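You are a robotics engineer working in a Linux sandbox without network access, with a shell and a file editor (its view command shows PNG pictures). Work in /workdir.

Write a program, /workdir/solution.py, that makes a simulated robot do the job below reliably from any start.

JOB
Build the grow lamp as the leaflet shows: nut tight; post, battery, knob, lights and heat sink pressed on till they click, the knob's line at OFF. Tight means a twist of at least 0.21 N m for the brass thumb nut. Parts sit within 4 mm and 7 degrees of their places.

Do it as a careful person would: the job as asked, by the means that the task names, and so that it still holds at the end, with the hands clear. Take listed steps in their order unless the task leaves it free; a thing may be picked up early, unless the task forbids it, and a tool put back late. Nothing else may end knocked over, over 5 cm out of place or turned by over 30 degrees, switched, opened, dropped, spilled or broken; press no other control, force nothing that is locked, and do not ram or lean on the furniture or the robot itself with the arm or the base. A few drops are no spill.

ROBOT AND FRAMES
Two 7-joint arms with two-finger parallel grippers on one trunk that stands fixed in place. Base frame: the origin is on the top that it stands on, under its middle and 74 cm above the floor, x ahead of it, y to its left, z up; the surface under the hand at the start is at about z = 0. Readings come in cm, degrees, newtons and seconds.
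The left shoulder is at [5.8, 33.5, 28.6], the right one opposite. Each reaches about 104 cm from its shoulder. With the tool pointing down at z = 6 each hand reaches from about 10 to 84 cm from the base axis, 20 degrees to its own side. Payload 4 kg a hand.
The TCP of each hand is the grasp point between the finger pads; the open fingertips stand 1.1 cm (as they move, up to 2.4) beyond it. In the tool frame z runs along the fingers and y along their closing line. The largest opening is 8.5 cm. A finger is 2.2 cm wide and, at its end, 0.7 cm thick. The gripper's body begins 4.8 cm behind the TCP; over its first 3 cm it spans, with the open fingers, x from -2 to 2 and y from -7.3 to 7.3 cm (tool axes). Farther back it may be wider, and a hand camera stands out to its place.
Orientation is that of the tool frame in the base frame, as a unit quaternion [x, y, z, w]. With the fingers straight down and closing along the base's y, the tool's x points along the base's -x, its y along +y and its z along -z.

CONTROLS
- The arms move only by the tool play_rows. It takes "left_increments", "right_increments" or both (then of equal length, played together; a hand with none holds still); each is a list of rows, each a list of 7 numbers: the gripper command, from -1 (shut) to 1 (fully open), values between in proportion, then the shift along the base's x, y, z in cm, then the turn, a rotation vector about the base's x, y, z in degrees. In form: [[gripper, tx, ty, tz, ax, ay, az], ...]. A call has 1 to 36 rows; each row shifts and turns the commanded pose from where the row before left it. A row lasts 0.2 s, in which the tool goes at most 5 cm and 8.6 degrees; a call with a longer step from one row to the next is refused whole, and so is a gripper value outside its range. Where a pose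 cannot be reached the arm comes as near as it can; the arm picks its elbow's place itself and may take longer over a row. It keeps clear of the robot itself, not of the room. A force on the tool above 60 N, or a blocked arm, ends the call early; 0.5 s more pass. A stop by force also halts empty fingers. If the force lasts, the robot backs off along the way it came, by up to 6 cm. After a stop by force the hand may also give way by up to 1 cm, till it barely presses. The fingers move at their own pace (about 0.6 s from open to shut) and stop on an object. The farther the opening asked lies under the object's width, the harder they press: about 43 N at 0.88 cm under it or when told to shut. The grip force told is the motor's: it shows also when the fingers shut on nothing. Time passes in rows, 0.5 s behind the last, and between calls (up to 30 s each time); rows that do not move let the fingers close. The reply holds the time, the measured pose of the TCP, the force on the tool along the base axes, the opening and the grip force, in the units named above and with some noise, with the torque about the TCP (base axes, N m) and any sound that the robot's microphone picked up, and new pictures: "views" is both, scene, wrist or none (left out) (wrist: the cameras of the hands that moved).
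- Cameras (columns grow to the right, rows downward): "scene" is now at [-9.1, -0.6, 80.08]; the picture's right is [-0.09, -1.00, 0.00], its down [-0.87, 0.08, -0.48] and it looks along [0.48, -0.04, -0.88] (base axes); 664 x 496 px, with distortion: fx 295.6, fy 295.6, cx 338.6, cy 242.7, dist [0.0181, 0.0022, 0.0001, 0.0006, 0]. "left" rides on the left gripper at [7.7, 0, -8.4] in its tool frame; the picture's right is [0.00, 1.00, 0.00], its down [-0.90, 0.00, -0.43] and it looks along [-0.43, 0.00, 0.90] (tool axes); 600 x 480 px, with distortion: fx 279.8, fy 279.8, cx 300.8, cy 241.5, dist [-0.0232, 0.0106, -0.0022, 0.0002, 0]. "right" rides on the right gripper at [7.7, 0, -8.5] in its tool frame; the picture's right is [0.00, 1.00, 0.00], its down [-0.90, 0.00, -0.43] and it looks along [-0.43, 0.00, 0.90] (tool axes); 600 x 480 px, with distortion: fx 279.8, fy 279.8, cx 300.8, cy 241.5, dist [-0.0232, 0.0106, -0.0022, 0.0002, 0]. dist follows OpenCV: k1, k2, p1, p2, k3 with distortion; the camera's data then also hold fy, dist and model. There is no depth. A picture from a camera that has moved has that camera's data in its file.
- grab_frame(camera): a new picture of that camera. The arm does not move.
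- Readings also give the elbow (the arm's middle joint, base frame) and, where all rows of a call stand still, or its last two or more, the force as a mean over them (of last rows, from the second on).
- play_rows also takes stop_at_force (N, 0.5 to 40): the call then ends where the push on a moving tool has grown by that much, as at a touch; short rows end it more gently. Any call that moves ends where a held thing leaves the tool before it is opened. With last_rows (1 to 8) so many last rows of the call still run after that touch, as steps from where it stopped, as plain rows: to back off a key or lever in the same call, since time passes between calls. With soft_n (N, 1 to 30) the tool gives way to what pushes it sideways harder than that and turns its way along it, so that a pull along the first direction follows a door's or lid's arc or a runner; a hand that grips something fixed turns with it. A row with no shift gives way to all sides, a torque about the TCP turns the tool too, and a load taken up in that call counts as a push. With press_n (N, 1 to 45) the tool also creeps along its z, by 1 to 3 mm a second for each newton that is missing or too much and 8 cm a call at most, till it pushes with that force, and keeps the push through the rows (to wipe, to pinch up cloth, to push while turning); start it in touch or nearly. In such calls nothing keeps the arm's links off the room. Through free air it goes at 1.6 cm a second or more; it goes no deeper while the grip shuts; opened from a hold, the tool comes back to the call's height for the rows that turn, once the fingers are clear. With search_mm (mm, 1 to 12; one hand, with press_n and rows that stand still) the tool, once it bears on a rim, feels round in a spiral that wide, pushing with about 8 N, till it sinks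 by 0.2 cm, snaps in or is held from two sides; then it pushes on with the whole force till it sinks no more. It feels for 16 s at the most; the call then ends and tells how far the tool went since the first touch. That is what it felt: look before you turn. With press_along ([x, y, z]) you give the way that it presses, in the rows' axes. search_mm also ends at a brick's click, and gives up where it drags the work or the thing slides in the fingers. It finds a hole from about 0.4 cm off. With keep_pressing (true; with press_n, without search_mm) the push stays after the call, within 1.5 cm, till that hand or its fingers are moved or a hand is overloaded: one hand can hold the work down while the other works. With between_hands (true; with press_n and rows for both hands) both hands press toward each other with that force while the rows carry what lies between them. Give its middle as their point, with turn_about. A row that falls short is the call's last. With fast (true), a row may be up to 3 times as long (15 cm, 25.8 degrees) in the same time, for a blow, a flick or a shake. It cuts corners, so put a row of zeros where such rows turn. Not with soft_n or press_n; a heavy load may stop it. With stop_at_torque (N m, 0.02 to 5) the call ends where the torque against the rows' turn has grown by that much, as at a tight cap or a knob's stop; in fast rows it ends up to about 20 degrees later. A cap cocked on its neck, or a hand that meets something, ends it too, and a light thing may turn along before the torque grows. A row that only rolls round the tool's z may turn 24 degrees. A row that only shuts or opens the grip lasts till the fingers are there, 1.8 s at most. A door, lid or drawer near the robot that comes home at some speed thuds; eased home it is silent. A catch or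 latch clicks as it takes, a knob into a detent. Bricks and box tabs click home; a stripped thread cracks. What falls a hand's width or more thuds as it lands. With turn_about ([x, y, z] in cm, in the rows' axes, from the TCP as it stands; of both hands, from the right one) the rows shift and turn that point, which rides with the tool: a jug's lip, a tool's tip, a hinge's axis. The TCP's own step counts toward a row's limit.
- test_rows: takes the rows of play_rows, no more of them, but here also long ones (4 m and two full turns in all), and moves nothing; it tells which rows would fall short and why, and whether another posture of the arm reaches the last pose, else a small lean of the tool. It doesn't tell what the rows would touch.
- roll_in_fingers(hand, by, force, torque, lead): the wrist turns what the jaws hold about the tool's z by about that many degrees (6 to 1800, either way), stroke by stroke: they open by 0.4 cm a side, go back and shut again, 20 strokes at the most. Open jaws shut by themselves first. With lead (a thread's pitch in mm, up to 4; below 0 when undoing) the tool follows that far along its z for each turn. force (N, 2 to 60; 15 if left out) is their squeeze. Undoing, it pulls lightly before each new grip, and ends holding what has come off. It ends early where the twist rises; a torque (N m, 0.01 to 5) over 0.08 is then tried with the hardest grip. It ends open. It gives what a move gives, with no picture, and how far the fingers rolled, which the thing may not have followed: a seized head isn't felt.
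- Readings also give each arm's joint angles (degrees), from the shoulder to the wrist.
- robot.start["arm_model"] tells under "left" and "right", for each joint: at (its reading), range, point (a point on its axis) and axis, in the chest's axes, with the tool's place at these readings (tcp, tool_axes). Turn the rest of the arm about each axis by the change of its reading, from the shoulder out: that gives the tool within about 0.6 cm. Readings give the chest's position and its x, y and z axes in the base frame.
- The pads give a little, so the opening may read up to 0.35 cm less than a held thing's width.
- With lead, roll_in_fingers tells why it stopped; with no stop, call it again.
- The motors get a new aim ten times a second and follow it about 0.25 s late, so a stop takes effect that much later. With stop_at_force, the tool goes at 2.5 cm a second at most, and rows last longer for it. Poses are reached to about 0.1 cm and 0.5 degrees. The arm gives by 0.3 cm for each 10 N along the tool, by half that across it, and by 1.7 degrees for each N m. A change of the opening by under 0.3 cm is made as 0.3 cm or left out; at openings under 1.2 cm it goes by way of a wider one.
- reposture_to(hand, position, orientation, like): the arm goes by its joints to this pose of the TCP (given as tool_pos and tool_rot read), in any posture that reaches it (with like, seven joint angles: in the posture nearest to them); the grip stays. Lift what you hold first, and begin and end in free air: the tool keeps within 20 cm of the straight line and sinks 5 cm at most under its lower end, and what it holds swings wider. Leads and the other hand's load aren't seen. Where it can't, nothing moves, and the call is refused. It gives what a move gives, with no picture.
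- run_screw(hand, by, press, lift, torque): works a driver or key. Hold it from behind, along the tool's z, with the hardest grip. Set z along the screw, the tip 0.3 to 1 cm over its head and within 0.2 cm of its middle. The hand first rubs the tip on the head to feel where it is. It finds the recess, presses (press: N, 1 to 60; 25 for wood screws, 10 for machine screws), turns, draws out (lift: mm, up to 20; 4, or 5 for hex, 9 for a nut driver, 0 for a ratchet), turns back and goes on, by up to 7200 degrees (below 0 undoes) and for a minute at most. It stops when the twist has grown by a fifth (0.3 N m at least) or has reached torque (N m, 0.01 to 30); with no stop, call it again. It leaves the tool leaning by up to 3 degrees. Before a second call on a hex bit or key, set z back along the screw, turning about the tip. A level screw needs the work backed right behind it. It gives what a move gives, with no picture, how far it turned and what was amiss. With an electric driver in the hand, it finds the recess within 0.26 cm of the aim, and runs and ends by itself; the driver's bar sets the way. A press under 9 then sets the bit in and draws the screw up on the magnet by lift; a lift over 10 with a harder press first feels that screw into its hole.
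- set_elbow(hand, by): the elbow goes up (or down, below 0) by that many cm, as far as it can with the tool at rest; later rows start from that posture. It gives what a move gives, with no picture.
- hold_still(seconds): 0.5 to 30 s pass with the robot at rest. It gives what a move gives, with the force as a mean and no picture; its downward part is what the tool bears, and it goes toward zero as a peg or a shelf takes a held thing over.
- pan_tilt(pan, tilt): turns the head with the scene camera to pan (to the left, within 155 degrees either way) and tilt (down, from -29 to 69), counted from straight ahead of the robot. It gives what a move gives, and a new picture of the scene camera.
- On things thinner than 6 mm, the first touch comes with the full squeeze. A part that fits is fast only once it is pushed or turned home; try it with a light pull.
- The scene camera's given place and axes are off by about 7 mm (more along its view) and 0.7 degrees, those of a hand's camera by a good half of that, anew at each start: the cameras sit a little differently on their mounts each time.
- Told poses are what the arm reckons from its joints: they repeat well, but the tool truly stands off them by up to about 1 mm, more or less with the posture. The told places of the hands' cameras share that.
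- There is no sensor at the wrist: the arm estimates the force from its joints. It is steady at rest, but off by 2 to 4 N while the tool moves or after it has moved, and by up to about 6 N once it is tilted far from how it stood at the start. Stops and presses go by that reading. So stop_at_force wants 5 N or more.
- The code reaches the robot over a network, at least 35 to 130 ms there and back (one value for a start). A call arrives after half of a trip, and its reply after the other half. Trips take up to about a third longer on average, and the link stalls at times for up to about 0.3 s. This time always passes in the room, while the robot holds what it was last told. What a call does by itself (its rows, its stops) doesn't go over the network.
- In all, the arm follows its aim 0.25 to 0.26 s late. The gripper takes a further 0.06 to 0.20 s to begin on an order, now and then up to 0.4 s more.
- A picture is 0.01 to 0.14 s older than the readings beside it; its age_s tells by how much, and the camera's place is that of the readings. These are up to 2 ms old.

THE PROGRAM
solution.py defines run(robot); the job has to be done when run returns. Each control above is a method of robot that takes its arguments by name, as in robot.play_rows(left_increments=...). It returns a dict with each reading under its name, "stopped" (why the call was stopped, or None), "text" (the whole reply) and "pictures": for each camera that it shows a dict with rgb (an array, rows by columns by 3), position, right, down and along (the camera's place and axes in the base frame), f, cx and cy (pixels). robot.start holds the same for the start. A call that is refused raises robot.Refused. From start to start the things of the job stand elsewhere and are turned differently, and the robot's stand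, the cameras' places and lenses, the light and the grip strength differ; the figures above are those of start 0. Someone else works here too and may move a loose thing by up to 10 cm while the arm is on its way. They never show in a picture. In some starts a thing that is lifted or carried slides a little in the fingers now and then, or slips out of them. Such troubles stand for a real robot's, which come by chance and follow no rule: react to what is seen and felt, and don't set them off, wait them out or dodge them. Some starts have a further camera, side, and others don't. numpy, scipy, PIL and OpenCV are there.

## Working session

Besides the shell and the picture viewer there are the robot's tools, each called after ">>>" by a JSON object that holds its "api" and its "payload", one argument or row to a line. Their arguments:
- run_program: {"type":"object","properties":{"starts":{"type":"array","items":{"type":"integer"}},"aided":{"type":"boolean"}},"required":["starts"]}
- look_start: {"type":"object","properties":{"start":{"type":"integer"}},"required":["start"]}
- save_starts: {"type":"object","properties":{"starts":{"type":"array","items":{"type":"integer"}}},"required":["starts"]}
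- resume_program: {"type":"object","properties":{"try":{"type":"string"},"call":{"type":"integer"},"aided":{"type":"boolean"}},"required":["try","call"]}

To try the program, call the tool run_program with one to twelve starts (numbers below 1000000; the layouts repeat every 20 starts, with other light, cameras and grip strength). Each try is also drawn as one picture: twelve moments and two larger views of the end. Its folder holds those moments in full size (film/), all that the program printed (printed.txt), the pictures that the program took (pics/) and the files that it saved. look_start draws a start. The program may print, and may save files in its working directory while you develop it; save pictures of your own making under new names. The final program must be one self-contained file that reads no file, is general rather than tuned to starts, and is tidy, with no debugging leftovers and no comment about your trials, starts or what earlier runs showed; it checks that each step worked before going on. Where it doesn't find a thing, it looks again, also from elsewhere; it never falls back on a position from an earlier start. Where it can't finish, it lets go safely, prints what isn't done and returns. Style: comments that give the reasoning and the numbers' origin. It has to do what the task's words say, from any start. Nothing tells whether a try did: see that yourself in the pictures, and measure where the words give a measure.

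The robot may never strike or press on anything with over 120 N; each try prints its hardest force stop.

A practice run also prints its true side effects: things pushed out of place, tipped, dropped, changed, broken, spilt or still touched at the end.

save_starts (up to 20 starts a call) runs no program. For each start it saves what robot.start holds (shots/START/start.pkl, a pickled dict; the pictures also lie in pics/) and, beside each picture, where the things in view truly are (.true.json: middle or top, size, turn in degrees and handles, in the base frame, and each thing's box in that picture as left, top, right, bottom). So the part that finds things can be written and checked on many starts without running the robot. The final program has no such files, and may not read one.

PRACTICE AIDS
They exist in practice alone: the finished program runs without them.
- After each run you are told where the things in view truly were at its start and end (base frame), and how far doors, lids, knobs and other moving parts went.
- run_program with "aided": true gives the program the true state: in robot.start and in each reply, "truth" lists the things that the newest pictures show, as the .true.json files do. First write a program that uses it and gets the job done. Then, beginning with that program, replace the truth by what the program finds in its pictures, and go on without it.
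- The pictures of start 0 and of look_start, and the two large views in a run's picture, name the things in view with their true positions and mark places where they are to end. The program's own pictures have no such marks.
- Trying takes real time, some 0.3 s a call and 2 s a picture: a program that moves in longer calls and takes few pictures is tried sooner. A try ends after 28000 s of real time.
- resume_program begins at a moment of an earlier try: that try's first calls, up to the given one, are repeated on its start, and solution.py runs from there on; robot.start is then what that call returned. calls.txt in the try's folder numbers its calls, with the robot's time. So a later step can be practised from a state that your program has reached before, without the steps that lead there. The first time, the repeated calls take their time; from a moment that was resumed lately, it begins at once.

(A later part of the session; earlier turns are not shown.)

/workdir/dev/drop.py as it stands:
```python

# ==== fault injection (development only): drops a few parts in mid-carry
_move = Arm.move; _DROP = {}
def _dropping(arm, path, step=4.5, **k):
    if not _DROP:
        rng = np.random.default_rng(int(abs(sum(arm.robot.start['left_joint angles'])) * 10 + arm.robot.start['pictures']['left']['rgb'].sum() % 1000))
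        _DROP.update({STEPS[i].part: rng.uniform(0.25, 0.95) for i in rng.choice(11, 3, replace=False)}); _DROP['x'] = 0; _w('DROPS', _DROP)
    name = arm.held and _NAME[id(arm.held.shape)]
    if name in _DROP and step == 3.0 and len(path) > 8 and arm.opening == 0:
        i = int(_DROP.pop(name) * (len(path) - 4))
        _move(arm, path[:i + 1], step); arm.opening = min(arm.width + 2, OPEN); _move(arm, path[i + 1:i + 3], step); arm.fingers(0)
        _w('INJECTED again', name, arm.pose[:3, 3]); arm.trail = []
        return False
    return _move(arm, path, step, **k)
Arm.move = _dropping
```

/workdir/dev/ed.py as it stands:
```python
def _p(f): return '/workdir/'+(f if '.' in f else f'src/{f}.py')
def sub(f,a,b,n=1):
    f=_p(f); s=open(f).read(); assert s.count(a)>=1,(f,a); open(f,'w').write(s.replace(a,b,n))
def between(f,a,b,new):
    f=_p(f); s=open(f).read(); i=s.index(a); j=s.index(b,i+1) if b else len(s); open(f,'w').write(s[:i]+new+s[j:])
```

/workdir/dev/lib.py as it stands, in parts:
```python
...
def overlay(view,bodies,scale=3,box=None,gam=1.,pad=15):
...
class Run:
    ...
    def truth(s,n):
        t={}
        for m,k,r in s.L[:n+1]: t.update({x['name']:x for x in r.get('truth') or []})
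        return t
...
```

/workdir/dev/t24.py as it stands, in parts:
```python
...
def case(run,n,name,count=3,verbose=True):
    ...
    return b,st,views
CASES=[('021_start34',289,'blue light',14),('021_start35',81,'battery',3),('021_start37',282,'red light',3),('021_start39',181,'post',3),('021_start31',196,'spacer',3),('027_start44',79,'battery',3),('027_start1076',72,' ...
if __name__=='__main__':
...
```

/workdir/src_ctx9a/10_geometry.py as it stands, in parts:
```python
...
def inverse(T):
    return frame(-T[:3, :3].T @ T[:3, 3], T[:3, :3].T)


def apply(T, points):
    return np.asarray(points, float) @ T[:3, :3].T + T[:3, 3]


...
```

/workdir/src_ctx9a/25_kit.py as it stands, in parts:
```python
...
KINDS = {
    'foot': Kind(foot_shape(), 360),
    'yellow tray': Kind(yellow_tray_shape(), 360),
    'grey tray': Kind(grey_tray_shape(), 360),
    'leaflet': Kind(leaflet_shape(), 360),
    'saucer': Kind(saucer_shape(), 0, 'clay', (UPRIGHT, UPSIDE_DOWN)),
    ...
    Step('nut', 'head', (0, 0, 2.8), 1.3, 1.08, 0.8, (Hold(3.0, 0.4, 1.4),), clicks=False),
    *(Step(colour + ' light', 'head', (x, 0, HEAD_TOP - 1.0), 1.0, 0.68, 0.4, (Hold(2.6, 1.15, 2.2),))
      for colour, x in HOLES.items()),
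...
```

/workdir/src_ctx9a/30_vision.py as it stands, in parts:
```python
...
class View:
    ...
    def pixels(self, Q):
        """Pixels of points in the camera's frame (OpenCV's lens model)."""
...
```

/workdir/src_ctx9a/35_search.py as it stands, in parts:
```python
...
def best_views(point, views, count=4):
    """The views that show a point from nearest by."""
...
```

```bash
cd /workdir; sed -i "s/(x, 0, HEAD_TOP - 1.0), 1.0, 0.68, 0.4,/(x, 0, HEAD_TOP - 1.0), 1.0, 0.82, 0.4,/" src/25_kit.py; grep -n "0.82" src/25_kit.py; ./mk.sh dev/drop.py
```

```text
229:    *(Step(colour + ' light', 'head', (x, 0, HEAD_TOP - 1.0), 1.0, 0.82, 0.4, (Hold(2.6, 1.15, 2.2),))
```

>>> {"api": "run_program", "payload": {
  "starts": [40,41,42,43,45,46,48,51,52,53],
  "aided": true
}}

```text
start 40: the program ran to its end; ended at 1134 s after 382 calls; force stops 0; side effects: none; picture: runs/032_start40/film.png
truly, at the start (base frame, cm): lamp foot middle [28.2, -2.4, 2.3], turned -117.0 degrees; clay saucer middle [37.0, 31.5, 1.4], turned -90.0 degrees; white lamp head middle [37.5, -30.9, 1.4], turned -90.0 degrees; black spacer middle [22.0, 33.0, 0.8], turned -90.0 degrees; green battery middle [22.0, 20.0, 1.8], turned -90.0 degrees; timer knob middle [28.2, 32.5, 1.3], turned -90.0 degrees; square lamp post middle [32.0, 21.5, 8.7], turned -90.0 degrees; brass thumb nut middle [22.0, 27.0, 1.1], turned -90.0 degrees; red plug-in light middle [21.5, -24.5, 1.5], turned -90.0 degrees; blue plug-in light middle [21.5, -31.0, 1.5], turned -90.0 degrees; white plug-in light middle [18.6, -36.9, 1.5], turned -101.0 degrees; black heat sink middle [27.5, -28.8, 1.6], turned -82.0 degrees; grow lamp leaflet middle [55.5, -2.0, 13.3], turned -90.0 degrees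; grey lamp tray middle [30.0, -31.0, 0.7], turned -90.0 degrees; yellow lamp tray middle [30.0, 27.0, 1.7], turned -90.0 degrees; blue towel middle [21.9, 52.0, 2.0], its own corners [[20.0, 52.3, 0.1], [13.4, 47.8, 1.2], [30.0, 46.6, 1.5], [36.3, 48.4, 0.1]], 21% lying open
truly, at the end (base frame, cm): lamp foot middle [28.3, -2.5, 2.3], turned -117.0 degrees; clay saucer middle [29.4, -4.7, 2.2], turned 104.0 degrees; white lamp head middle [30.9, -2.6, 14.7], turned -118.0 degrees; green battery middle [28.0, 6.1, 2.6], turned -117.0 degrees; timer knob middle [20.6, -8.1, 2.1], turned -117.0 degrees; square lamp post middle [34.4, 3.9, 9.5], turned 152.0 degrees; brass thumb nut middle [34.4, 3.9, 17.2], turned -86.0 degrees; red plug-in light middle [31.5, -1.5, 15.2], turned -28.0 degrees; blue plug-in light middle [29.7, -4.9, 15.2], turned 35.0 degrees; white plug-in light middle [27.9, -8.2, 15.2], turned 97.0 degrees; black heat sink middle [19.6, -26.9, 2.1], turned -95.0 degrees; tube plug middle [49.3, -62.0, 0.7], turned 90.0 degrees; tube plug middle [49.3, -63.9, 0.7], turned 90.0 degrees; tube plug middle [49.3, -65.8, 0.7], turned 90.0 degrees; blue towel middle [21.9, 52.0, 2.0], its own corners [[20.0, 52.3, 0.1], [13.4, 47.8, 1.2], [30.0, 46.6, 1.5], [36.3, 48.4, 0.1]], 21% lying open; tube plug middle [49.3, -67.7, 0.7], turned 90.0 degrees
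Not done: heat sink

start 41: the program ran to its end; ended at 1953 s after 675 calls; force stops 0; side effects: none; picture: runs/032_start41/film.png
truly, at the start (base frame, cm): lamp foot middle [29.8, 0.0, 2.3], turned -174.0 degrees; clay saucer middle [37.0, 31.5, 1.4], turned -90.0 degrees; white lamp head middle [37.5, -30.9, 1.4], turned -90.0 degrees; black spacer middle [22.0, 33.0, 0.8], turned -90.0 degrees; green battery middle [22.0, 20.0, 1.8], turned -90.0 degrees; timer knob middle [28.2, 32.5, 1.3], turned -90.0 degrees; square lamp post middle [32.0, 21.5, 8.7], turned -90.0 degrees; brass thumb nut middle [22.0, 27.0, 1.1], turned -90.0 degrees; red plug-in light middle [23.2, -20.3, 1.5], turned -125.0 degrees; blue plug-in light middle [21.5, -31.0, 1.5], turned -90.0 degrees; white plug-in light middle [19.6, -40.7, 1.5], turned -160.0 degrees; black heat sink middle [28.5, -32.7, 1.6], turned 90.0 degrees; grow lamp leaflet middle [55.5, -2.0, 13.3], turned -90.0 degrees; grey lamp tray middle [30.0, -31.0, 0.7], turned -90.0 degrees; yellow lamp tray middle [30.0, 27.0, 1.7], turned -90.0 degrees; blue towel middle [21.9, 52.0, 2.0], its own corners [[20.0, 52.3, 0.1], [13.5, 47.8, 1.2], [30.0, 46.6, 1.5], [36.3, 48.4, 0.1]], 21% lying open
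truly, at the end (base frame, cm): lamp foot middle [29.9, -0.1, 2.3], turned -174.0 degrees; clay saucer middle [28.6, -2.2, 2.2], turned 52.0 degrees; white lamp head middle [31.2, -2.4, 14.7], turned -175.0 degrees; green battery middle [37.0, 4.8, 2.6], turned -175.0 degrees; timer knob middle [21.0, 3.3, 2.1], turned -174.0 degrees; square lamp post middle [38.6, -1.7, 9.5], turned -84.0 degrees; brass thumb nut middle [38.6, -1.7, 17.2], turned -53.0 degrees; red plug-in light middle [32.4, -2.3, 15.2], turned -11.0 degrees; blue plug-in light middle [28.6, -2.7, 15.2], turned 63.0 degrees; white plug-in light middle [24.9, -3.0, 15.2], turned -34.0 degrees; black heat sink middle [29.3, -12.9, 1.2], turned 0.0 degrees; tube plug middle [49.3, -62.0, 0.7], turned 90.0 degrees; tube plug middle [49.3, -63.9, 0.7], turned 90.0 degrees; tube plug middle [49.3, -65.8, 0.7], turned 90.0 degrees; blue towel middle [21.9, 52.0, 2.0], its own corners [[20.0, 52.3, 0.1], [13.5, 47.8, 1.2], [30.0, 46.6, 1.5], [36.3, 48.4, 0.1]], 21% lying open; tube plug middle [49.3, -67.7, 0.7], turned 90.0 degrees
Not done: heat sink

start 42: the program ran to its end; ended at 473 s after 182 calls; force stops 0; side effects: none; picture: runs/032_start42/film.png
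truly, at the start (base frame, cm): lamp foot middle [30.8, -11.0, 2.3], turned 170.0 degrees; clay saucer middle [42.0, 26.5, 1.4], turned -90.0 degrees; white lamp head middle [42.5, -35.9, 1.4], turned -90.0 degrees; black spacer middle [27.0, 28.0, 0.8], turned -90.0 degrees; green battery middle [27.0, 15.0, 1.8], turned -90.0 degrees; timer knob middle [33.2, 27.5, 1.3], turned -90.0 degrees; square lamp post middle [37.0, 16.5, 8.7], turned -90.0 degrees; brass thumb nut middle [27.0, 22.0, 1.1], turned -90.0 degrees; red plug-in light middle [26.5, -29.5, 1.5], turned -90.0 degrees; blue plug-in light middle [28.9, -34.3, 1.5], turned 172.0 degrees; white plug-in light middle [32.6, -46.1, 1.5], turned -102.0 degrees; black heat sink middle [34.2, -36.0, 1.6], turned -90.0 degrees; grow lamp leaflet middle [61.0, -8.0, 13.3], turned -91.0 degrees; yellow lamp tray middle [35.0, 22.0, 1.7], turned -90.0 degrees; grey lamp tray middle [35.0, -36.0, 0.7], turned -90.0 degrees; blue towel middle [26.9, 47.0, 2.0], its own corners [[25.0, 47.3, 0.1], [18.5, 42.8, 1.2], [35.0, 41.6, 1.5], [41.3, 43.4, 0.1]], 21% lying open
truly, at the end (base frame, cm): lamp foot middle [30.8, -11.0, 2.3], turned 170.0 degrees; clay saucer middle [29.0, -12.7, 2.2], turned 70.0 degrees; white lamp head middle [31.4, -13.8, 14.5], turned 171.0 degrees; black spacer middle [42.0, -4.5, 1.1], turned -126.0 degrees; green battery middle [38.9, -8.2, 2.6], turned 170.0 degrees; timer knob middle [23.2, -5.3, 2.1], turned 170.0 degrees; square lamp post middle [38.7, -15.0, 9.5], turned -99.0 degrees; brass thumb nut middle [27.0, 22.0, 1.1], turned -90.0 degrees; red plug-in light middle [26.5, -29.5, 1.5], turned -90.0 degrees; blue plug-in light middle [28.9, -34.3, 1.5], turned 172.0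 degrees; white plug-in light middle [32.6, -46.1, 1.5], turned -102.0 degrees; black heat sink middle [34.2, -36.0, 1.6], turned -90.0 degrees; blue towel middle [26.9, 47.0, 2.0], its own corners [[25.0, 47.3, 0.1], [18.5, 42.8, 1.2], [35.0, 41.6, 1.5], [41.3, 43.4, 0.1]], 21% lying open; drip tube middle [26.5, -67.0, 0.2]; drip tube middle [26.5, -68.9, 0.2]; drip tube middle [26.5, -70.8, 0.2]
Not done: spacer, nut, red light, blue light, white light, heat sink

start 43: the program ran to its end; ended at 497 s after 185 calls; force stops 0; side effects: none; picture: runs/032_start43/film.png
truly, at the start (base frame, cm): lamp foot middle [28.3, -4.9, 2.3], turned 166.0 degrees; clay saucer middle [37.0, 31.5, 1.4], turned -90.0 degrees; white lamp head middle [37.5, -30.9, 1.4], turned -90.0 degrees; black spacer middle [22.0, 33.0, 0.8], turned -90.0 degrees; green battery middle [22.0, 20.0, 1.8], turned -90.0 degrees; timer knob middle [28.2, 32.5, 1.3], turned -90.0 degrees; square lamp post middle [32.0, 21.5, 8.7], turned -90.0 degrees; brass thumb nut middle [22.0, 27.0, 1.1], turned -90.0 degrees; red plug-in light middle [23.6, -20.5, 1.5], turned 33.0 degrees; blue plug-in light middle [21.5, -31.0, 1.5], turned -90.0 degrees; white plug-in light middle [21.9, -42.3, 1.5], turned 86.0 degrees; black heat sink middle [29.2, -31.0, 1.6], turned -90.0 degrees; grow lamp leaflet middle [55.5, -2.0, 13.3], turned -90.0 degrees; yellow lamp tray middle [30.0, 27.0, 1.7], turned -90.0 degrees; grey lamp tray middle [30.0, -31.0, 0.7], turned -90.0 degrees; blue towel middle [21.9, 52.0, 2.0], its own corners [[20.0, 52.3, 0.1], [13.5, 47.8, 1.2], [30.0, 46.6, 1.5], [36.3, 48.4, 0.1]], 21% lying open
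truly, at the end (base frame, cm): lamp foot middle [28.3, -4.9, 2.3], turned 166.0 degrees; clay saucer middle [26.3, -6.5, 2.2], turned -88.0 degrees; white lamp head middle [28.7, -7.6, 14.5], turned 167.0 degrees; black spacer middle [25.5, 13.2, 0.4], turned -173.0 degrees; green battery middle [36.6, -2.6, 2.6], turned 166.0 degrees; timer knob middle [21.0, 1.2, 2.1], turned 166.0 degrees; square lamp post middle [35.9, -9.3, 9.5], turned -103.0 degrees; brass thumb nut middle [22.0, 27.0, 1.1], turned -90.0 degrees; red plug-in light middle [23.6, -20.5, 1.5], turned 33.0 degrees; blue plug-in light middle [21.5, -31.0, 1.5], turned -90.0 degrees; white plug-in light middle [21.9, -42.3, 1.5], turned 86.0 degrees; black heat sink middle [29.2, -31.0, 1.6], turned -90.0 degrees; tube plug middle [49.3, -62.0, 0.7], turned 90.0 degrees; tube plug middle [49.3, -63.9, 0.7], turned 90.0 degrees; tube plug middle [49.3, -65.8, 0.7], turned 90.0 degrees; blue towel middle [21.9, 52.0, 2.0], its own corners [[20.0, 52.3, 0.1], [13.5, 47.8, 1.2], [30.0, 46.6, 1.5], [36.3, 48.4, 0.1]], 21% lying open
Not done: spacer, nut, red light, blue light, white light, heat sink

start 45: the program ran to its end; ended at 1358 s after 528 calls; force stops 0; side effects: none; picture: runs/032_start45/film.png
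truly, at the start (base frame, cm): lamp foot middle [30.3, 3.2, 2.3], turned -79.0 degrees; clay saucer middle [41.2, 37.0, 1.4], turned -91.0 degrees; white lamp head middle [42.5, -25.9, 1.4], turned -90.0 degrees; black spacer middle [26.2, 38.7, 0.8], turned -91.0 degrees; green battery middle [26.1, 25.7, 1.8], turned -91.0 degrees; timer knob middle [32.4, 38.1, 1.3], turned -91.0 degrees; square lamp post middle [36.1, 27.1, 8.7], turned -91.0 degrees; brass thumb nut middle [26.2, 32.7, 1.1], turned -91.0 degrees; red plug-in light middle [28.2, -15.2, 1.5], turned -155.0 degrees; blue plug-in light middle [26.5, -26.0, 1.5], turned -90.0 degrees; white plug-in light middle [32.6, -36.8, 1.5], turned 115.0 degrees; black heat sink middle [34.2, -26.0, 1.6], turned -90.0 degrees; grow lamp leaflet middle [60.5, 3.0, 13.3], turned -90.0 degrees; grey lamp tray middle [35.0, -26.0, 0.7], turned -90.0 degrees; blue towel middle [26.9, 57.0, 2.0], its own corners [[25.0, 57.3, 0.1], [18.5, 52.8, 1.2], [35.0, 51.6, 1.5], [41.3, 53.4, 0.1]], 21% lying open; yellow lamp tray middle [34.2, 32.6, 1.7], turned -91.0 degrees
truly, at the end (base frame, cm): lamp foot middle [30.4, 3.2, 2.3], turned -79.0 degrees; clay saucer middle [32.7, 2.1, 2.2], turned -168.0 degrees; white lamp head middle [32.7, 4.7, 14.7], turned -78.0 degrees; black spacer middle [31.3, 12.0, 16.1], turned 5.0 degrees; green battery middle [24.8, 9.7, 2.6], turned -79.0 degrees; timer knob middle [27.9, -6.0, 2.1], turned -79.0 degrees; square lamp post middle [31.2, 12.0, 9.5], turned -169.0 degrees; brass thumb nut middle [31.2, 12.0, 17.2], turned 41.0 degrees; red plug-in light middle [32.4, 5.9, 15.2], turned -63.0 degrees; blue plug-in light middle [33.2, 2.2, 15.2], turned 153.0 degrees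; white plug-in light middle [33.9, -1.6, 15.9], turned 66.0 degrees; black heat sink middle [34.2, -26.0, 1.6], turned -90.0 degrees; blue towel middle [26.9, 57.0, 2.0], its own corners [[25.0, 57.3, 0.1], [18.5, 52.8, 1.2], [35.0, 51.6, 1.5], [41.3, 53.4, 0.1]], 21% lying open; drip tube middle [26.5, -57.0, 0.2]; drip tube middle [26.5, -58.9, 0.2]; drip tube middle [26.5, -60.8, 0.2]
Not done: white light, heat sink

start 46: the program ran to its end; ended at 846 s after 254 calls; force stops 0; side effects: none; picture: runs/032_start46/film.png
truly, at the start (base frame, cm): lamp foot middle [30.2, -8.3, 2.3], turned -4.0 degrees; clay saucer middle [35.5, 32.1, 1.4], turned -87.0 degrees; white lamp head middle [37.5, -30.9, 1.4], turned -90.0 degrees; black spacer middle [20.4, 32.9, 0.8], turned -87.0 degrees; green battery middle [21.0, 20.0, 1.8], turned -87.0 degrees; timer knob middle [26.6, 32.7, 1.3], turned -87.0 degrees; square lamp post middle [30.9, 21.9, 8.7], turned -87.0 degrees; brass thumb nut middle [20.7, 26.9, 1.1], turned -87.0 degrees; red plug-in light middle [21.5, -24.5, 1.5], turned -90.0 degrees; blue plug-in light middle [19.2, -38.5, 1.5], turned -85.0 degrees; white plug-in light middle [24.6, -46.5, 1.1], turned 131.0 degrees; black heat sink middle [29.2, -31.0, 1.6], turned -90.0 degrees; grow lamp leaflet middle [56.3, -3.2, 13.3], turned -91.0 degrees; yellow lamp tray middle [28.7, 27.3, 1.7], turned -87.0 degrees; grey lamp tray middle [30.0, -31.0, 0.7], turned -90.0 degrees
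truly, at the end (base frame, cm): lamp foot middle [29.9, -8.7, 2.3], turned -6.0 degrees; clay saucer middle [31.5, -6.9, 2.2], turned -77.0 degrees; white lamp head middle [29.0, -6.2, 14.7], turned -7.0 degrees; black spacer middle [21.6, -5.3, 16.1], turned -82.0 degrees; green battery middle [22.0, -12.1, 2.6], turned 174.0 degrees; timer knob middle [37.9, -13.8, 2.1], turned -6.0 degrees; square lamp post middle [21.7, -5.4, 9.5], turned 84.0 degrees; brass thumb nut middle [21.7, -5.4, 17.2], turned -91.0 degrees; red plug-in light middle [25.6, -29.4, 1.6], turned -128.0 degrees; blue plug-in light middle [19.2, -38.6, 1.5], turned -85.0 degrees; white plug-in light middle [24.6, -46.5, 1.1], turned 131.0 degrees; black heat sink middle [29.2, -31.0, 1.6], turned -90.0 degrees; tube plug middle [49.3, -62.0, 0.7], turned 90.0 degrees; tube plug middle [49.3, -63.9, 0.7], turned 90.0 degrees; tube plug middle [49.3, -65.8, 0.7], turned 90.0 degrees; blue towel middle [21.9, 52.0, 2.0], its own corners [[20.0, 52.3, 0.1], [13.5, 47.8, 1.2], [30.0, 46.6, 1.5], [36.3, 48.4, 0.1]], 21% lying open
Not done: red light, blue light, white light, heat sink

start 48: the program ran to its end; ended at 1130 s after 406 calls; force stops 0; side effects: none; picture: runs/032_start48/film.png
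truly, at the start (base frame, cm): lamp foot middle [37.8, 1.2, 2.3], turned -108.0 degrees; clay saucer middle [41.0, 37.9, 1.4], turned -89.0 degrees; white lamp head middle [42.5, -25.9, 1.4], turned -90.0 degrees; black spacer middle [26.0, 39.2, 0.8], turned -89.0 degrees; green battery middle [26.1, 26.2, 1.8], turned -89.0 degrees; timer knob middle [32.2, 38.8, 1.3], turned -89.0 degrees; square lamp post middle [36.1, 27.8, 8.7], turned -89.0 degrees; brass thumb nut middle [26.0, 33.2, 1.1], turned -89.0 degrees; red plug-in light middle [30.2, -16.4, 1.5], turned -28.0 degrees; blue plug-in light middle [26.5, -26.0, 1.5], turned -90.0 degrees; white plug-in light middle [31.5, -35.9, 1.5], turned 106.0 degrees; black heat sink middle [34.2, -26.0, 1.6], turned -90.0 degrees; yellow lamp tray middle [34.0, 33.3, 1.7], turned -89.0 degrees; grow lamp leaflet middle [61.0, 2.2, 13.3], turned -90.0 degrees; grey lamp tray middle [35.0, -26.0, 0.7], turned -90.0 degrees; blue towel middle [26.9, 57.0, 2.0], its own corners [[25.0, 57.3, 0.1], [18.4, 52.8, 1.2], [35.0, 51.6, 1.5], [41.3, 53.4, 0.1]], 21% lying open
truly, at the end (base frame, cm): lamp foot middle [37.8, 1.2, 2.3], turned -108.0 degrees; clay saucer middle [39.3, -0.9, 2.2], turned 177.0 degrees; white lamp head middle [40.6, 1.4, 14.7], turned -108.0 degrees; black spacer middle [43.0, 8.5, 16.1], turned -137.0 degrees; green battery middle [36.2, 9.6, 2.6], turned -107.0 degrees; timer knob middle [31.2, -5.6, 2.1], turned -109.0 degrees; square lamp post middle [42.8, 8.5, 9.5], turned 73.0 degrees; brass thumb nut middle [42.8, 8.5, 17.2], turned 13.0 degrees; black heat sink middle [39.8, -1.0, 16.3], turned -108.0 degrees; blue towel middle [26.9, 57.0, 2.0], its own corners [[25.0, 57.3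, 0.1], [18.4, 52.8, 1.2], [35.0, 51.6, 1.5], [41.3, 53.4, 0.1]], 21% lying open; drip tube middle [26.5, -57.0, 0.2]; drip tube middle [26.5, -58.9, 0.2]; drip tube middle [26.5, -60.8, 0.2]; drip tube middle [26.5, -62.7, 0.2]; drip tube middle [26.5, -64.6, 0.2]; drip tube middle [26.5, -66.5, 0.2]
The lamp is built.

start 51: the program ran to its end; ended at 433 s after 163 calls; force stops 0; side effects: none; picture: runs/032_start51/film.png
truly, at the start (base frame, cm): lamp foot middle [25.4, -5.6, 2.3], turned -162.0 degrees; clay saucer middle [35.4, 31.4, 1.4], turned -87.0 degrees; white lamp head middle [37.5, -30.9, 1.4], turned -90.0 degrees; black spacer middle [20.4, 32.2, 0.8], turned -87.0 degrees; green battery middle [21.0, 19.2, 1.8], turned -87.0 degrees; timer knob middle [26.6, 32.0, 1.3], turned -87.0 degrees; square lamp post middle [30.9, 21.2, 8.7], turned -87.0 degrees; brass thumb nut middle [20.7, 26.2, 1.1], turned -87.0 degrees; red plug-in light middle [21.5, -24.5, 1.5], turned -90.0 degrees; blue plug-in light middle [23.2, -32.9, 1.5], turned 18.0 degrees; white plug-in light middle [23.8, -48.5, 1.1], turned 124.0 degrees; black heat sink middle [29.6, -32.4, 1.6], turned 81.0 degrees; grow lamp leaflet middle [55.5, -2.0, 13.3], turned -90.0 degrees; yellow lamp tray middle [28.7, 26.6, 1.7], turned -87.0 degrees; grey lamp tray middle [30.0, -31.0, 0.7], turned -90.0 degrees
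truly, at the end (base frame, cm): lamp foot middle [25.4, -5.6, 2.3], turned -162.0 degrees; clay saucer middle [24.7, -8.1, 2.2], turned 127.0 degrees; white lamp head middle [28.4, -23.7, 2.9], turned -115.0 degrees; black spacer middle [20.4, 32.2, 0.8], turned -87.0 degrees; green battery middle [31.2, 0.7, 2.6], turned -162.0 degrees; timer knob middle [16.0, -4.3, 2.1], turned -161.0 degrees; square lamp post middle [34.3, -5.3, 9.5], turned -72.0 degrees; brass thumb nut middle [20.7, 26.2, 1.1], turned -87.0 degrees; red plug-in light middle [21.5, -24.5, 1.5], turned -90.0 degrees; blue plug-in light middle [23.2, -32.9, 1.5], turned 18.0 degrees; white plug-in light middle [23.8, -48.5, 1.1], turned 124.0 degrees; black heat sink middle [29.6, -32.4, 1.6], turned 81.0 degrees; tube plug middle [49.3, -62.0, 0.7], turned 90.0 degrees; tube plug middle [49.3, -63.9, 0.7], turned 90.0 degrees; tube plug middle [49.3, -65.8, 0.7], turned 90.0 degrees; blue towel middle [21.9, 52.0, 2.0], its own corners [[20.0, 52.3, 0.1], [13.5, 47.8, 1.2], [30.0, 46.6, 1.5], [36.3, 48.4, 0.1]], 21% lying open
Not done: head, spacer, nut, red light, blue light, white light, heat sink

start 52: the program ran to its end; ended at 1062 s after 383 calls; force stops 0; side effects: none; picture: runs/032_start52/film.png
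truly, at the start (base frame, cm): lamp foot middle [37.1, 2.1, 2.3], turned -76.0 degrees; clay saucer middle [42.0, 36.5, 1.4], turned -90.0 degrees; white lamp head middle [42.5, -25.9, 1.4], turned -90.0 degrees; black spacer middle [27.0, 38.0, 0.8], turned -90.0 degrees; green battery middle [27.0, 25.0, 1.8], turned -90.0 degrees; timer knob middle [33.2, 37.5, 1.3], turned -90.0 degrees; square lamp post middle [37.0, 26.5, 8.7], turned -90.0 degrees; brass thumb nut middle [27.0, 32.0, 1.1], turned -90.0 degrees; red plug-in light middle [26.5, -19.5, 1.5], turned -90.0 degrees; blue plug-in light middle [26.5, -26.0, 1.5], turned -90.0 degrees; white plug-in light middle [27.6, -43.6, 1.1], turned -18.0 degrees; black heat sink middle [34.7, -28.4, 1.6], turned 104.0 degrees; grow lamp leaflet middle [60.5, 3.0, 13.3], turned -90.0 degrees; yellow lamp tray middle [35.0, 32.0, 1.7], turned -90.0 degrees; grey lamp tray middle [35.0, -26.0, 0.7], turned -90.0 degrees; blue towel middle [26.9, 57.0, 2.0], its own corners [[25.0, 57.3, 0.1], [18.4, 52.8, 1.2], [35.0, 51.6, 1.5], [41.3, 53.4, 0.1]], 21% lying open
truly, at the end (base frame, cm): lamp foot middle [37.2, 2.1, 2.3], turned -76.0 degrees; clay saucer middle [39.5, 1.1, 2.2], turned 88.0 degrees; white lamp head middle [39.3, 3.7, 14.7], turned -77.0 degrees; green battery middle [31.3, 8.3, 2.6], turned -76.0 degrees; timer knob middle [35.2, -7.2, 2.1], turned -76.0 degrees; square lamp post middle [37.6, 10.9, 9.5], turned -167.0 degrees; brass thumb nut middle [37.6, 10.9, 17.2], turned 44.0 degrees; black heat sink middle [39.8, 1.2, 16.3], turned 103.0 degrees; blue towel middle [26.9, 57.0, 2.0], its own corners [[25.0, 57.3, 0.1], [18.4, 52.8, 1.2], [35.0, 51.6, 1.5], [41.3, 53.4, 0.1]],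 21% lying open; drip tube middle [26.5, -57.0, 0.2]; drip tube middle [26.5, -58.9, 0.2]; drip tube middle [26.5, -60.8, 0.2]; drip tube middle [26.5, -62.7, 0.2]; drip tube middle [26.5, -64.6, 0.2]; drip tube middle [26.5, -66.5, 0.2]; tube plug middle [54.3, -57.0, 0.7], turned 90.0 degrees
The lamp is built.

start 53: the program ran to its end; ended at 645 s after 258 calls; force stops 0; side effects: none; picture: runs/032_start53/film.png
truly, at the start (base frame, cm): lamp foot middle [30.1, -8.1, 2.3], turned 169.0 degrees; clay saucer middle [37.0, 26.5, 1.4], turned -90.0 degrees; white lamp head middle [37.5, -35.9, 1.4], turned -90.0 degrees; black spacer middle [22.0, 28.0, 0.8], turned -90.0 degrees; green battery middle [22.0, 15.0, 1.8], turned -90.0 degrees; timer knob middle [28.2, 27.5, 1.3], turned -90.0 degrees; square lamp post middle [32.0, 16.5, 8.7], turned -90.0 degrees; brass thumb nut middle [22.0, 22.0, 1.1], turned -90.0 degrees; red plug-in light middle [21.5, -29.5, 1.5], turned -90.0 degrees; blue plug-in light middle [21.5, -36.0, 1.5], turned -90.0 degrees; black heat sink middle [29.2, -36.0, 1.6], turned -90.0 degrees; grow lamp leaflet middle [56.1, -12.6, 13.3], turned -90.0 degrees; yellow lamp tray middle [30.0, 22.0, 1.7], turned -90.0 degrees; grey lamp tray middle [30.0, -36.0, 0.7], turned -90.0 degrees
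truly, at the end (base frame, cm): lamp foot middle [30.1, -8.2, 2.3], turned 169.0 degrees; clay saucer middle [28.3, -9.8, 2.2], turned -72.0 degrees; white lamp head middle [30.6, -10.9, 14.4], turned 170.0 degrees; black spacer middle [38.0, -12.2, 16.2], turned -12.0 degrees; green battery middle [38.2, -5.5, 2.6], turned 169.0 degrees; timer knob middle [22.5, -2.4, 2.1], turned 168.0 degrees; square lamp post middle [37.9, -12.2, 9.5], turned 80.0 degrees; brass thumb nut middle [37.8, -9.2, 2.3], turned 8.0 degrees; red plug-in light middle [21.5, -29.5, 1.5], turned -90.0 degrees; blue plug-in light middle [21.5, -36.0, 1.5], turned -90.0 degrees; white plug-in light middle [19.0, -45.8, 1.5], turned -95.0 degrees; black heat sink middle [29.2, -36.0, 1.6], turned -90.0 degrees; tube plug middle [49.3, -67.0, 0.7], turned 90.0 degrees; tube plug middle [49.3, -68.9, 0.7], turned 90.0 degrees; blue towel middle [21.9, 47.0, 2.0], its own corners [[20.0, 47.3, 0.1], [13.5, 42.8, 1.2], [30.0, 41.6, 1.5], [36.3, 43.4, 0.1]], 21% lying open; tube plug middle [49.3, -70.8, 0.7], turned 90.0 degrees
Not done: nut, red light, blue light, white light, heat sink
```

```bash
cd /workdir; for d in runs/032*; do echo "# $d"; grep -E "INJECTED|SETBACK|PRINT|DONE" $d/log.txt | grep -v SETBACK | sed -E 's/ +/ /g; s/^\[([0-9]+) [0-9]+\]/\1/; s/DONE ([a-z ]+) T.*/ok \1/; s/PRINT //; s/again //' | awk '{k=$0; sub(/^[0-9]+ /,"",k); if(k!=p) printf "%s; ", $0; p=k} END{print ""}' | sed -E 's/[0-9]+ ok ([a-z ]+);/+/g' | cut -c1-900; done
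```

```text
# runs/032_start40
+ 74 INJECTED battery [24.23 11.81 6.55]; 74 battery: it slipped out of the fingers; + + 134 INJECTED post [37.37 4.44 21.02]; 134 post: it slipped out of the fingers; + + + + + 268 INJECTED blue light [22.96 -6.3 19.36]; 268 blue light: it slipped out of the fingers; + + 373 heat sink: it slipped out of the fingers; 380 heat sink: no grip reaches it; 380 Stopped: the heat sink could not be put on.; 382 Not done: heat sink; 
# runs/032_start41
+ 72 INJECTED battery [16.21 16.66 6.59]; 72 battery: it slipped out of the fingers; + + + 171 INJECTED head [39.45 -8.9 19.03]; 171 head: it slipped out of the fingers; + + + + + + 333 INJECTED heat sink [29.62 -5.5 20.17]; 333 heat sink: it slipped out of the fingers; 402 heat sink: it does not go in; 667 Stopped: the heat sink could not be put on.; 675 Not done: heat sink; 
# runs/032_start42
59 INJECTED saucer [44.62 -3.19 5.35]; 59 saucer: it slipped out of the fingers; + + + + + 174 INJECTED spacer [40.48 -6.33 19.53]; 174 spacer: it slipped out of the fingers; 181 spacer: no grip reaches it; 181 Stopped: the spacer could not be put on.; 182 Not done: spacer, nut, red light, blue light, white light, heat sink; 
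# runs/032_start43
+ + + + + 177 INJECTED spacer [36.58 1.71 16.31]; 177 spacer: it slipped out of the fingers; 184 spacer: no grip reaches it; 184 Stopped: the spacer could not be put on.; 185 Not done: spacer, nut, red light, blue light, white light, heat sink; 
# runs/032_start45
+ + + + + 155 INJECTED spacer [30.99 29.13 10.61]; 155 spacer: it slipped out of the fingers; + + 222 INJECTED red light [19.72 -8.58 6.8 ]; 222 red light: it slipped out of the fingers; + + 305 INJECTED white light [ 38.19 -28.05 9.83]; 305 white light: it slipped out of the fingers; 351 white light: it is not fast; 421 white light: it is not between the fingers; 438 white light: it is not fast; 455 white light: it does not sit in its seat; 485 white light: it is not fast; 527 Stopped: the white light could not be put on.; 528 Not done: white light, heat sink; 
# runs/032_start46
+ + + + + 166 INJECTED spacer [23.78 12.82 14.33]; 166 spacer: it slipped out of the fingers; + + 246 INJECTED red light [ 25.4 -16.33 13.64]; 246 red light: it slipped out of the fingers; 253 red light: no grip reaches it; 253 Stopped: the red light could not be put on.; 254 Not done: red light, blue light, white light, heat sink; 
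# runs/032_start48
+ 82 INJECTED battery [30.65 17.31 7.62]; 82 battery: it slipped out of the fingers; + + + + 200 INJECTED spacer [35.92 28.46 10.5 ]; 200 spacer: it slipped out of the fingers; + + 260 INJECTED red light [33.21 1.14 18.64]; 260 red light: it slipped out of the fingers; + + + + 406 The lamp is built.; 
# runs/032_start51
+ + + + 155 INJECTED head [ 30.56 -14.34 11.68]; 155 head: it slipped out of the fingers; 162 head: no grip reaches it; 162 Stopped: the head could not be put on.; 163 Not done: head, spacer, nut, red light, blue light, white light, heat sink; 
# runs/032_start52
+ 76 INJECTED battery [27.99 16.26 6.6 ]; 76 battery: it slipped out of the fingers; + 128 INJECTED knob [48.87 9.85 10.32]; 128 knob: it slipped out of the fingers; + + + + + + + 305 INJECTED white light [ 39.88 -21.77 14.26]; 305 white light: it slipped out of the fingers; + + 383 The lamp is built.; 
# runs/032_start53
+ + 92 INJECTED knob [22.57 7.82 5.94]; 92 knob: it slipped out of the fingers; + + + 198 INJECTED spacer [38.42 -5.35 21.85]; 198 spacer: it slipped out of the fingers; + 237 nut: it slipped out of the fingers; 257 nut: it is not between the fingers; 257 nut: no grip reaches it; 257 Stopped: the nut could not be put on.; 258 Not done: nut, red light, blue light, white light, heat sink; 
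```

```bash
cd /workdir/dev; python - <<'EOF'
from ed import *
sub('dev/t24.py',"('027_start1025',158,'post',3)]","('027_start1025',158,'post',3),\n ('032_start40',380,'heat sink',3),('032_start42',181,'spacer',3),('032_start43',184,'spacer',3),('032_start46',253,'red light',3),('032_start51',162,'head',3),('032_start53',257,'nut',3)]")
EOF
cat > t31.py <<'EOF'
"""t31.py case... : crops round fallen parts with the fit"""
from t24 import *
ims=[]
for idx in sys.argv[1:]:
    run,n,name,count=CASES[int(idx)]
    b,st,views=case(run,n,name,count,verbose=True); c=np.array(Run(run).truth(n)[NAMES[name]]['centre']); v=best_views(c,views,1)[0]
    uv=v.pixels(apply(inverse(v.camera),c)); h=max(60,KINDS[name].shape.radius*12); uv=np.clip(uv,h,[600-h,480-h]); box=np.r_[uv-h,uv+h].astype(int)
    ims.append(cv2.resize(overlay(v,[b.scene.things[name]] if name in('head','heat sink') else [],400,box=box),(400,400)))
ims+=[0*ims[0]]*(-len(ims)%3)
cv2.imwrite('/workdir/view/a.png',np.vstack([np.hstack(ims[i:i+3]) for i in range(0,len(ims),3)]))
EOF
python t31.py 8 9 10 11 12 13
```

```text
032_start40 heat sink T [19.6, -26.9, 2.1] 13 | [ 19.5 -27.    2.2] t14 s0.71 ; [ 19.  -26.9   1.8] t0 s0.47 ; [ 20.1 -26.7   2.6] t90 s0.43
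032_start42 spacer T [42.0, -4.5, 1.1] 90 | [39.8 -6.   0.6] t91 s0.49 ; [40.1 -5.7  2.4] t90 s0.34 ; [40.1 -5.7  2.4] t90 s0.33
032_start43 spacer T [25.5, 13.2, 0.4] 0 | [25.6 13.2  0.3] t0 s0.40 ; [35.8  0.4  2.3] t90 s0.36 ; [35.4  0.5  2.3] t90 s0.35
032_start46 red light T [25.6, -29.4, 1.6] 60 | [ 25.6 -29.5   1.5] t59 s0.65 ; [ 25.5 -29.5   1.3] t0 s0.44 ; [ 25.3 -30.    1.6] t59 s0.38
032_start51 head T [28.4, -23.7, 2.9] 45 | [ 28.4 -23.7   2.8] t46 s0.82 ; [ 28.5 -23.7   2.1] t1 s0.44 ; [ 28.4 -23.7   2.1] t179 s0.36
032_start53 nut T [37.8, -9.2, 2.3] 34 | [38.  -9.1  1.9] t0 s0.65 ; [38.  -9.1  1.9] t180 s0.55 ; [44.4 12.   1.6] t90 s0.31
```

View /workdir/view/a.png

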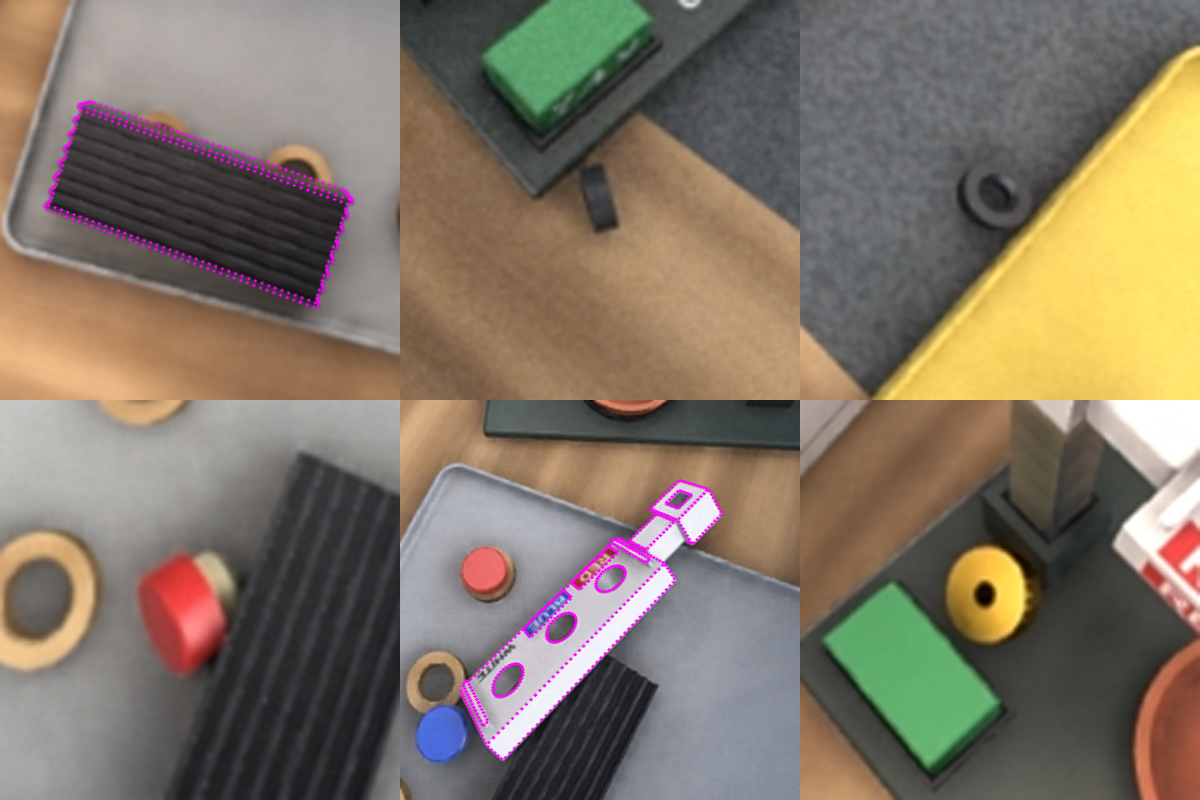

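```bash
cd /workdir; ls; wc -l src/*.py; cat mk.sh
```

```text
__pycache__
dev
mk.sh
pics
runs
shots
solution.py
src
src_ctx4
src_ctx6a
src_ctx7a
src_ctx7b
src_ctx9a
start0
view
   228 src/10_geometry.py
    45 src/20_shapes.py
   234 src/25_kit.py
   322 src/30_vision.py
   257 src/35_search.py
   208 src/50_arm.py
   138 src/60_scene.py
   172 src/70_plan.py
   584 src/80_job.py
  2188 total
#!/bin/sh
cd /workdir; if [ "$1" = final ]; then cat src/*.py > solution.py; else cat src/*.py dev/hook.py $1 > solution.py; fi; python3 -m py_compile solution.py
```

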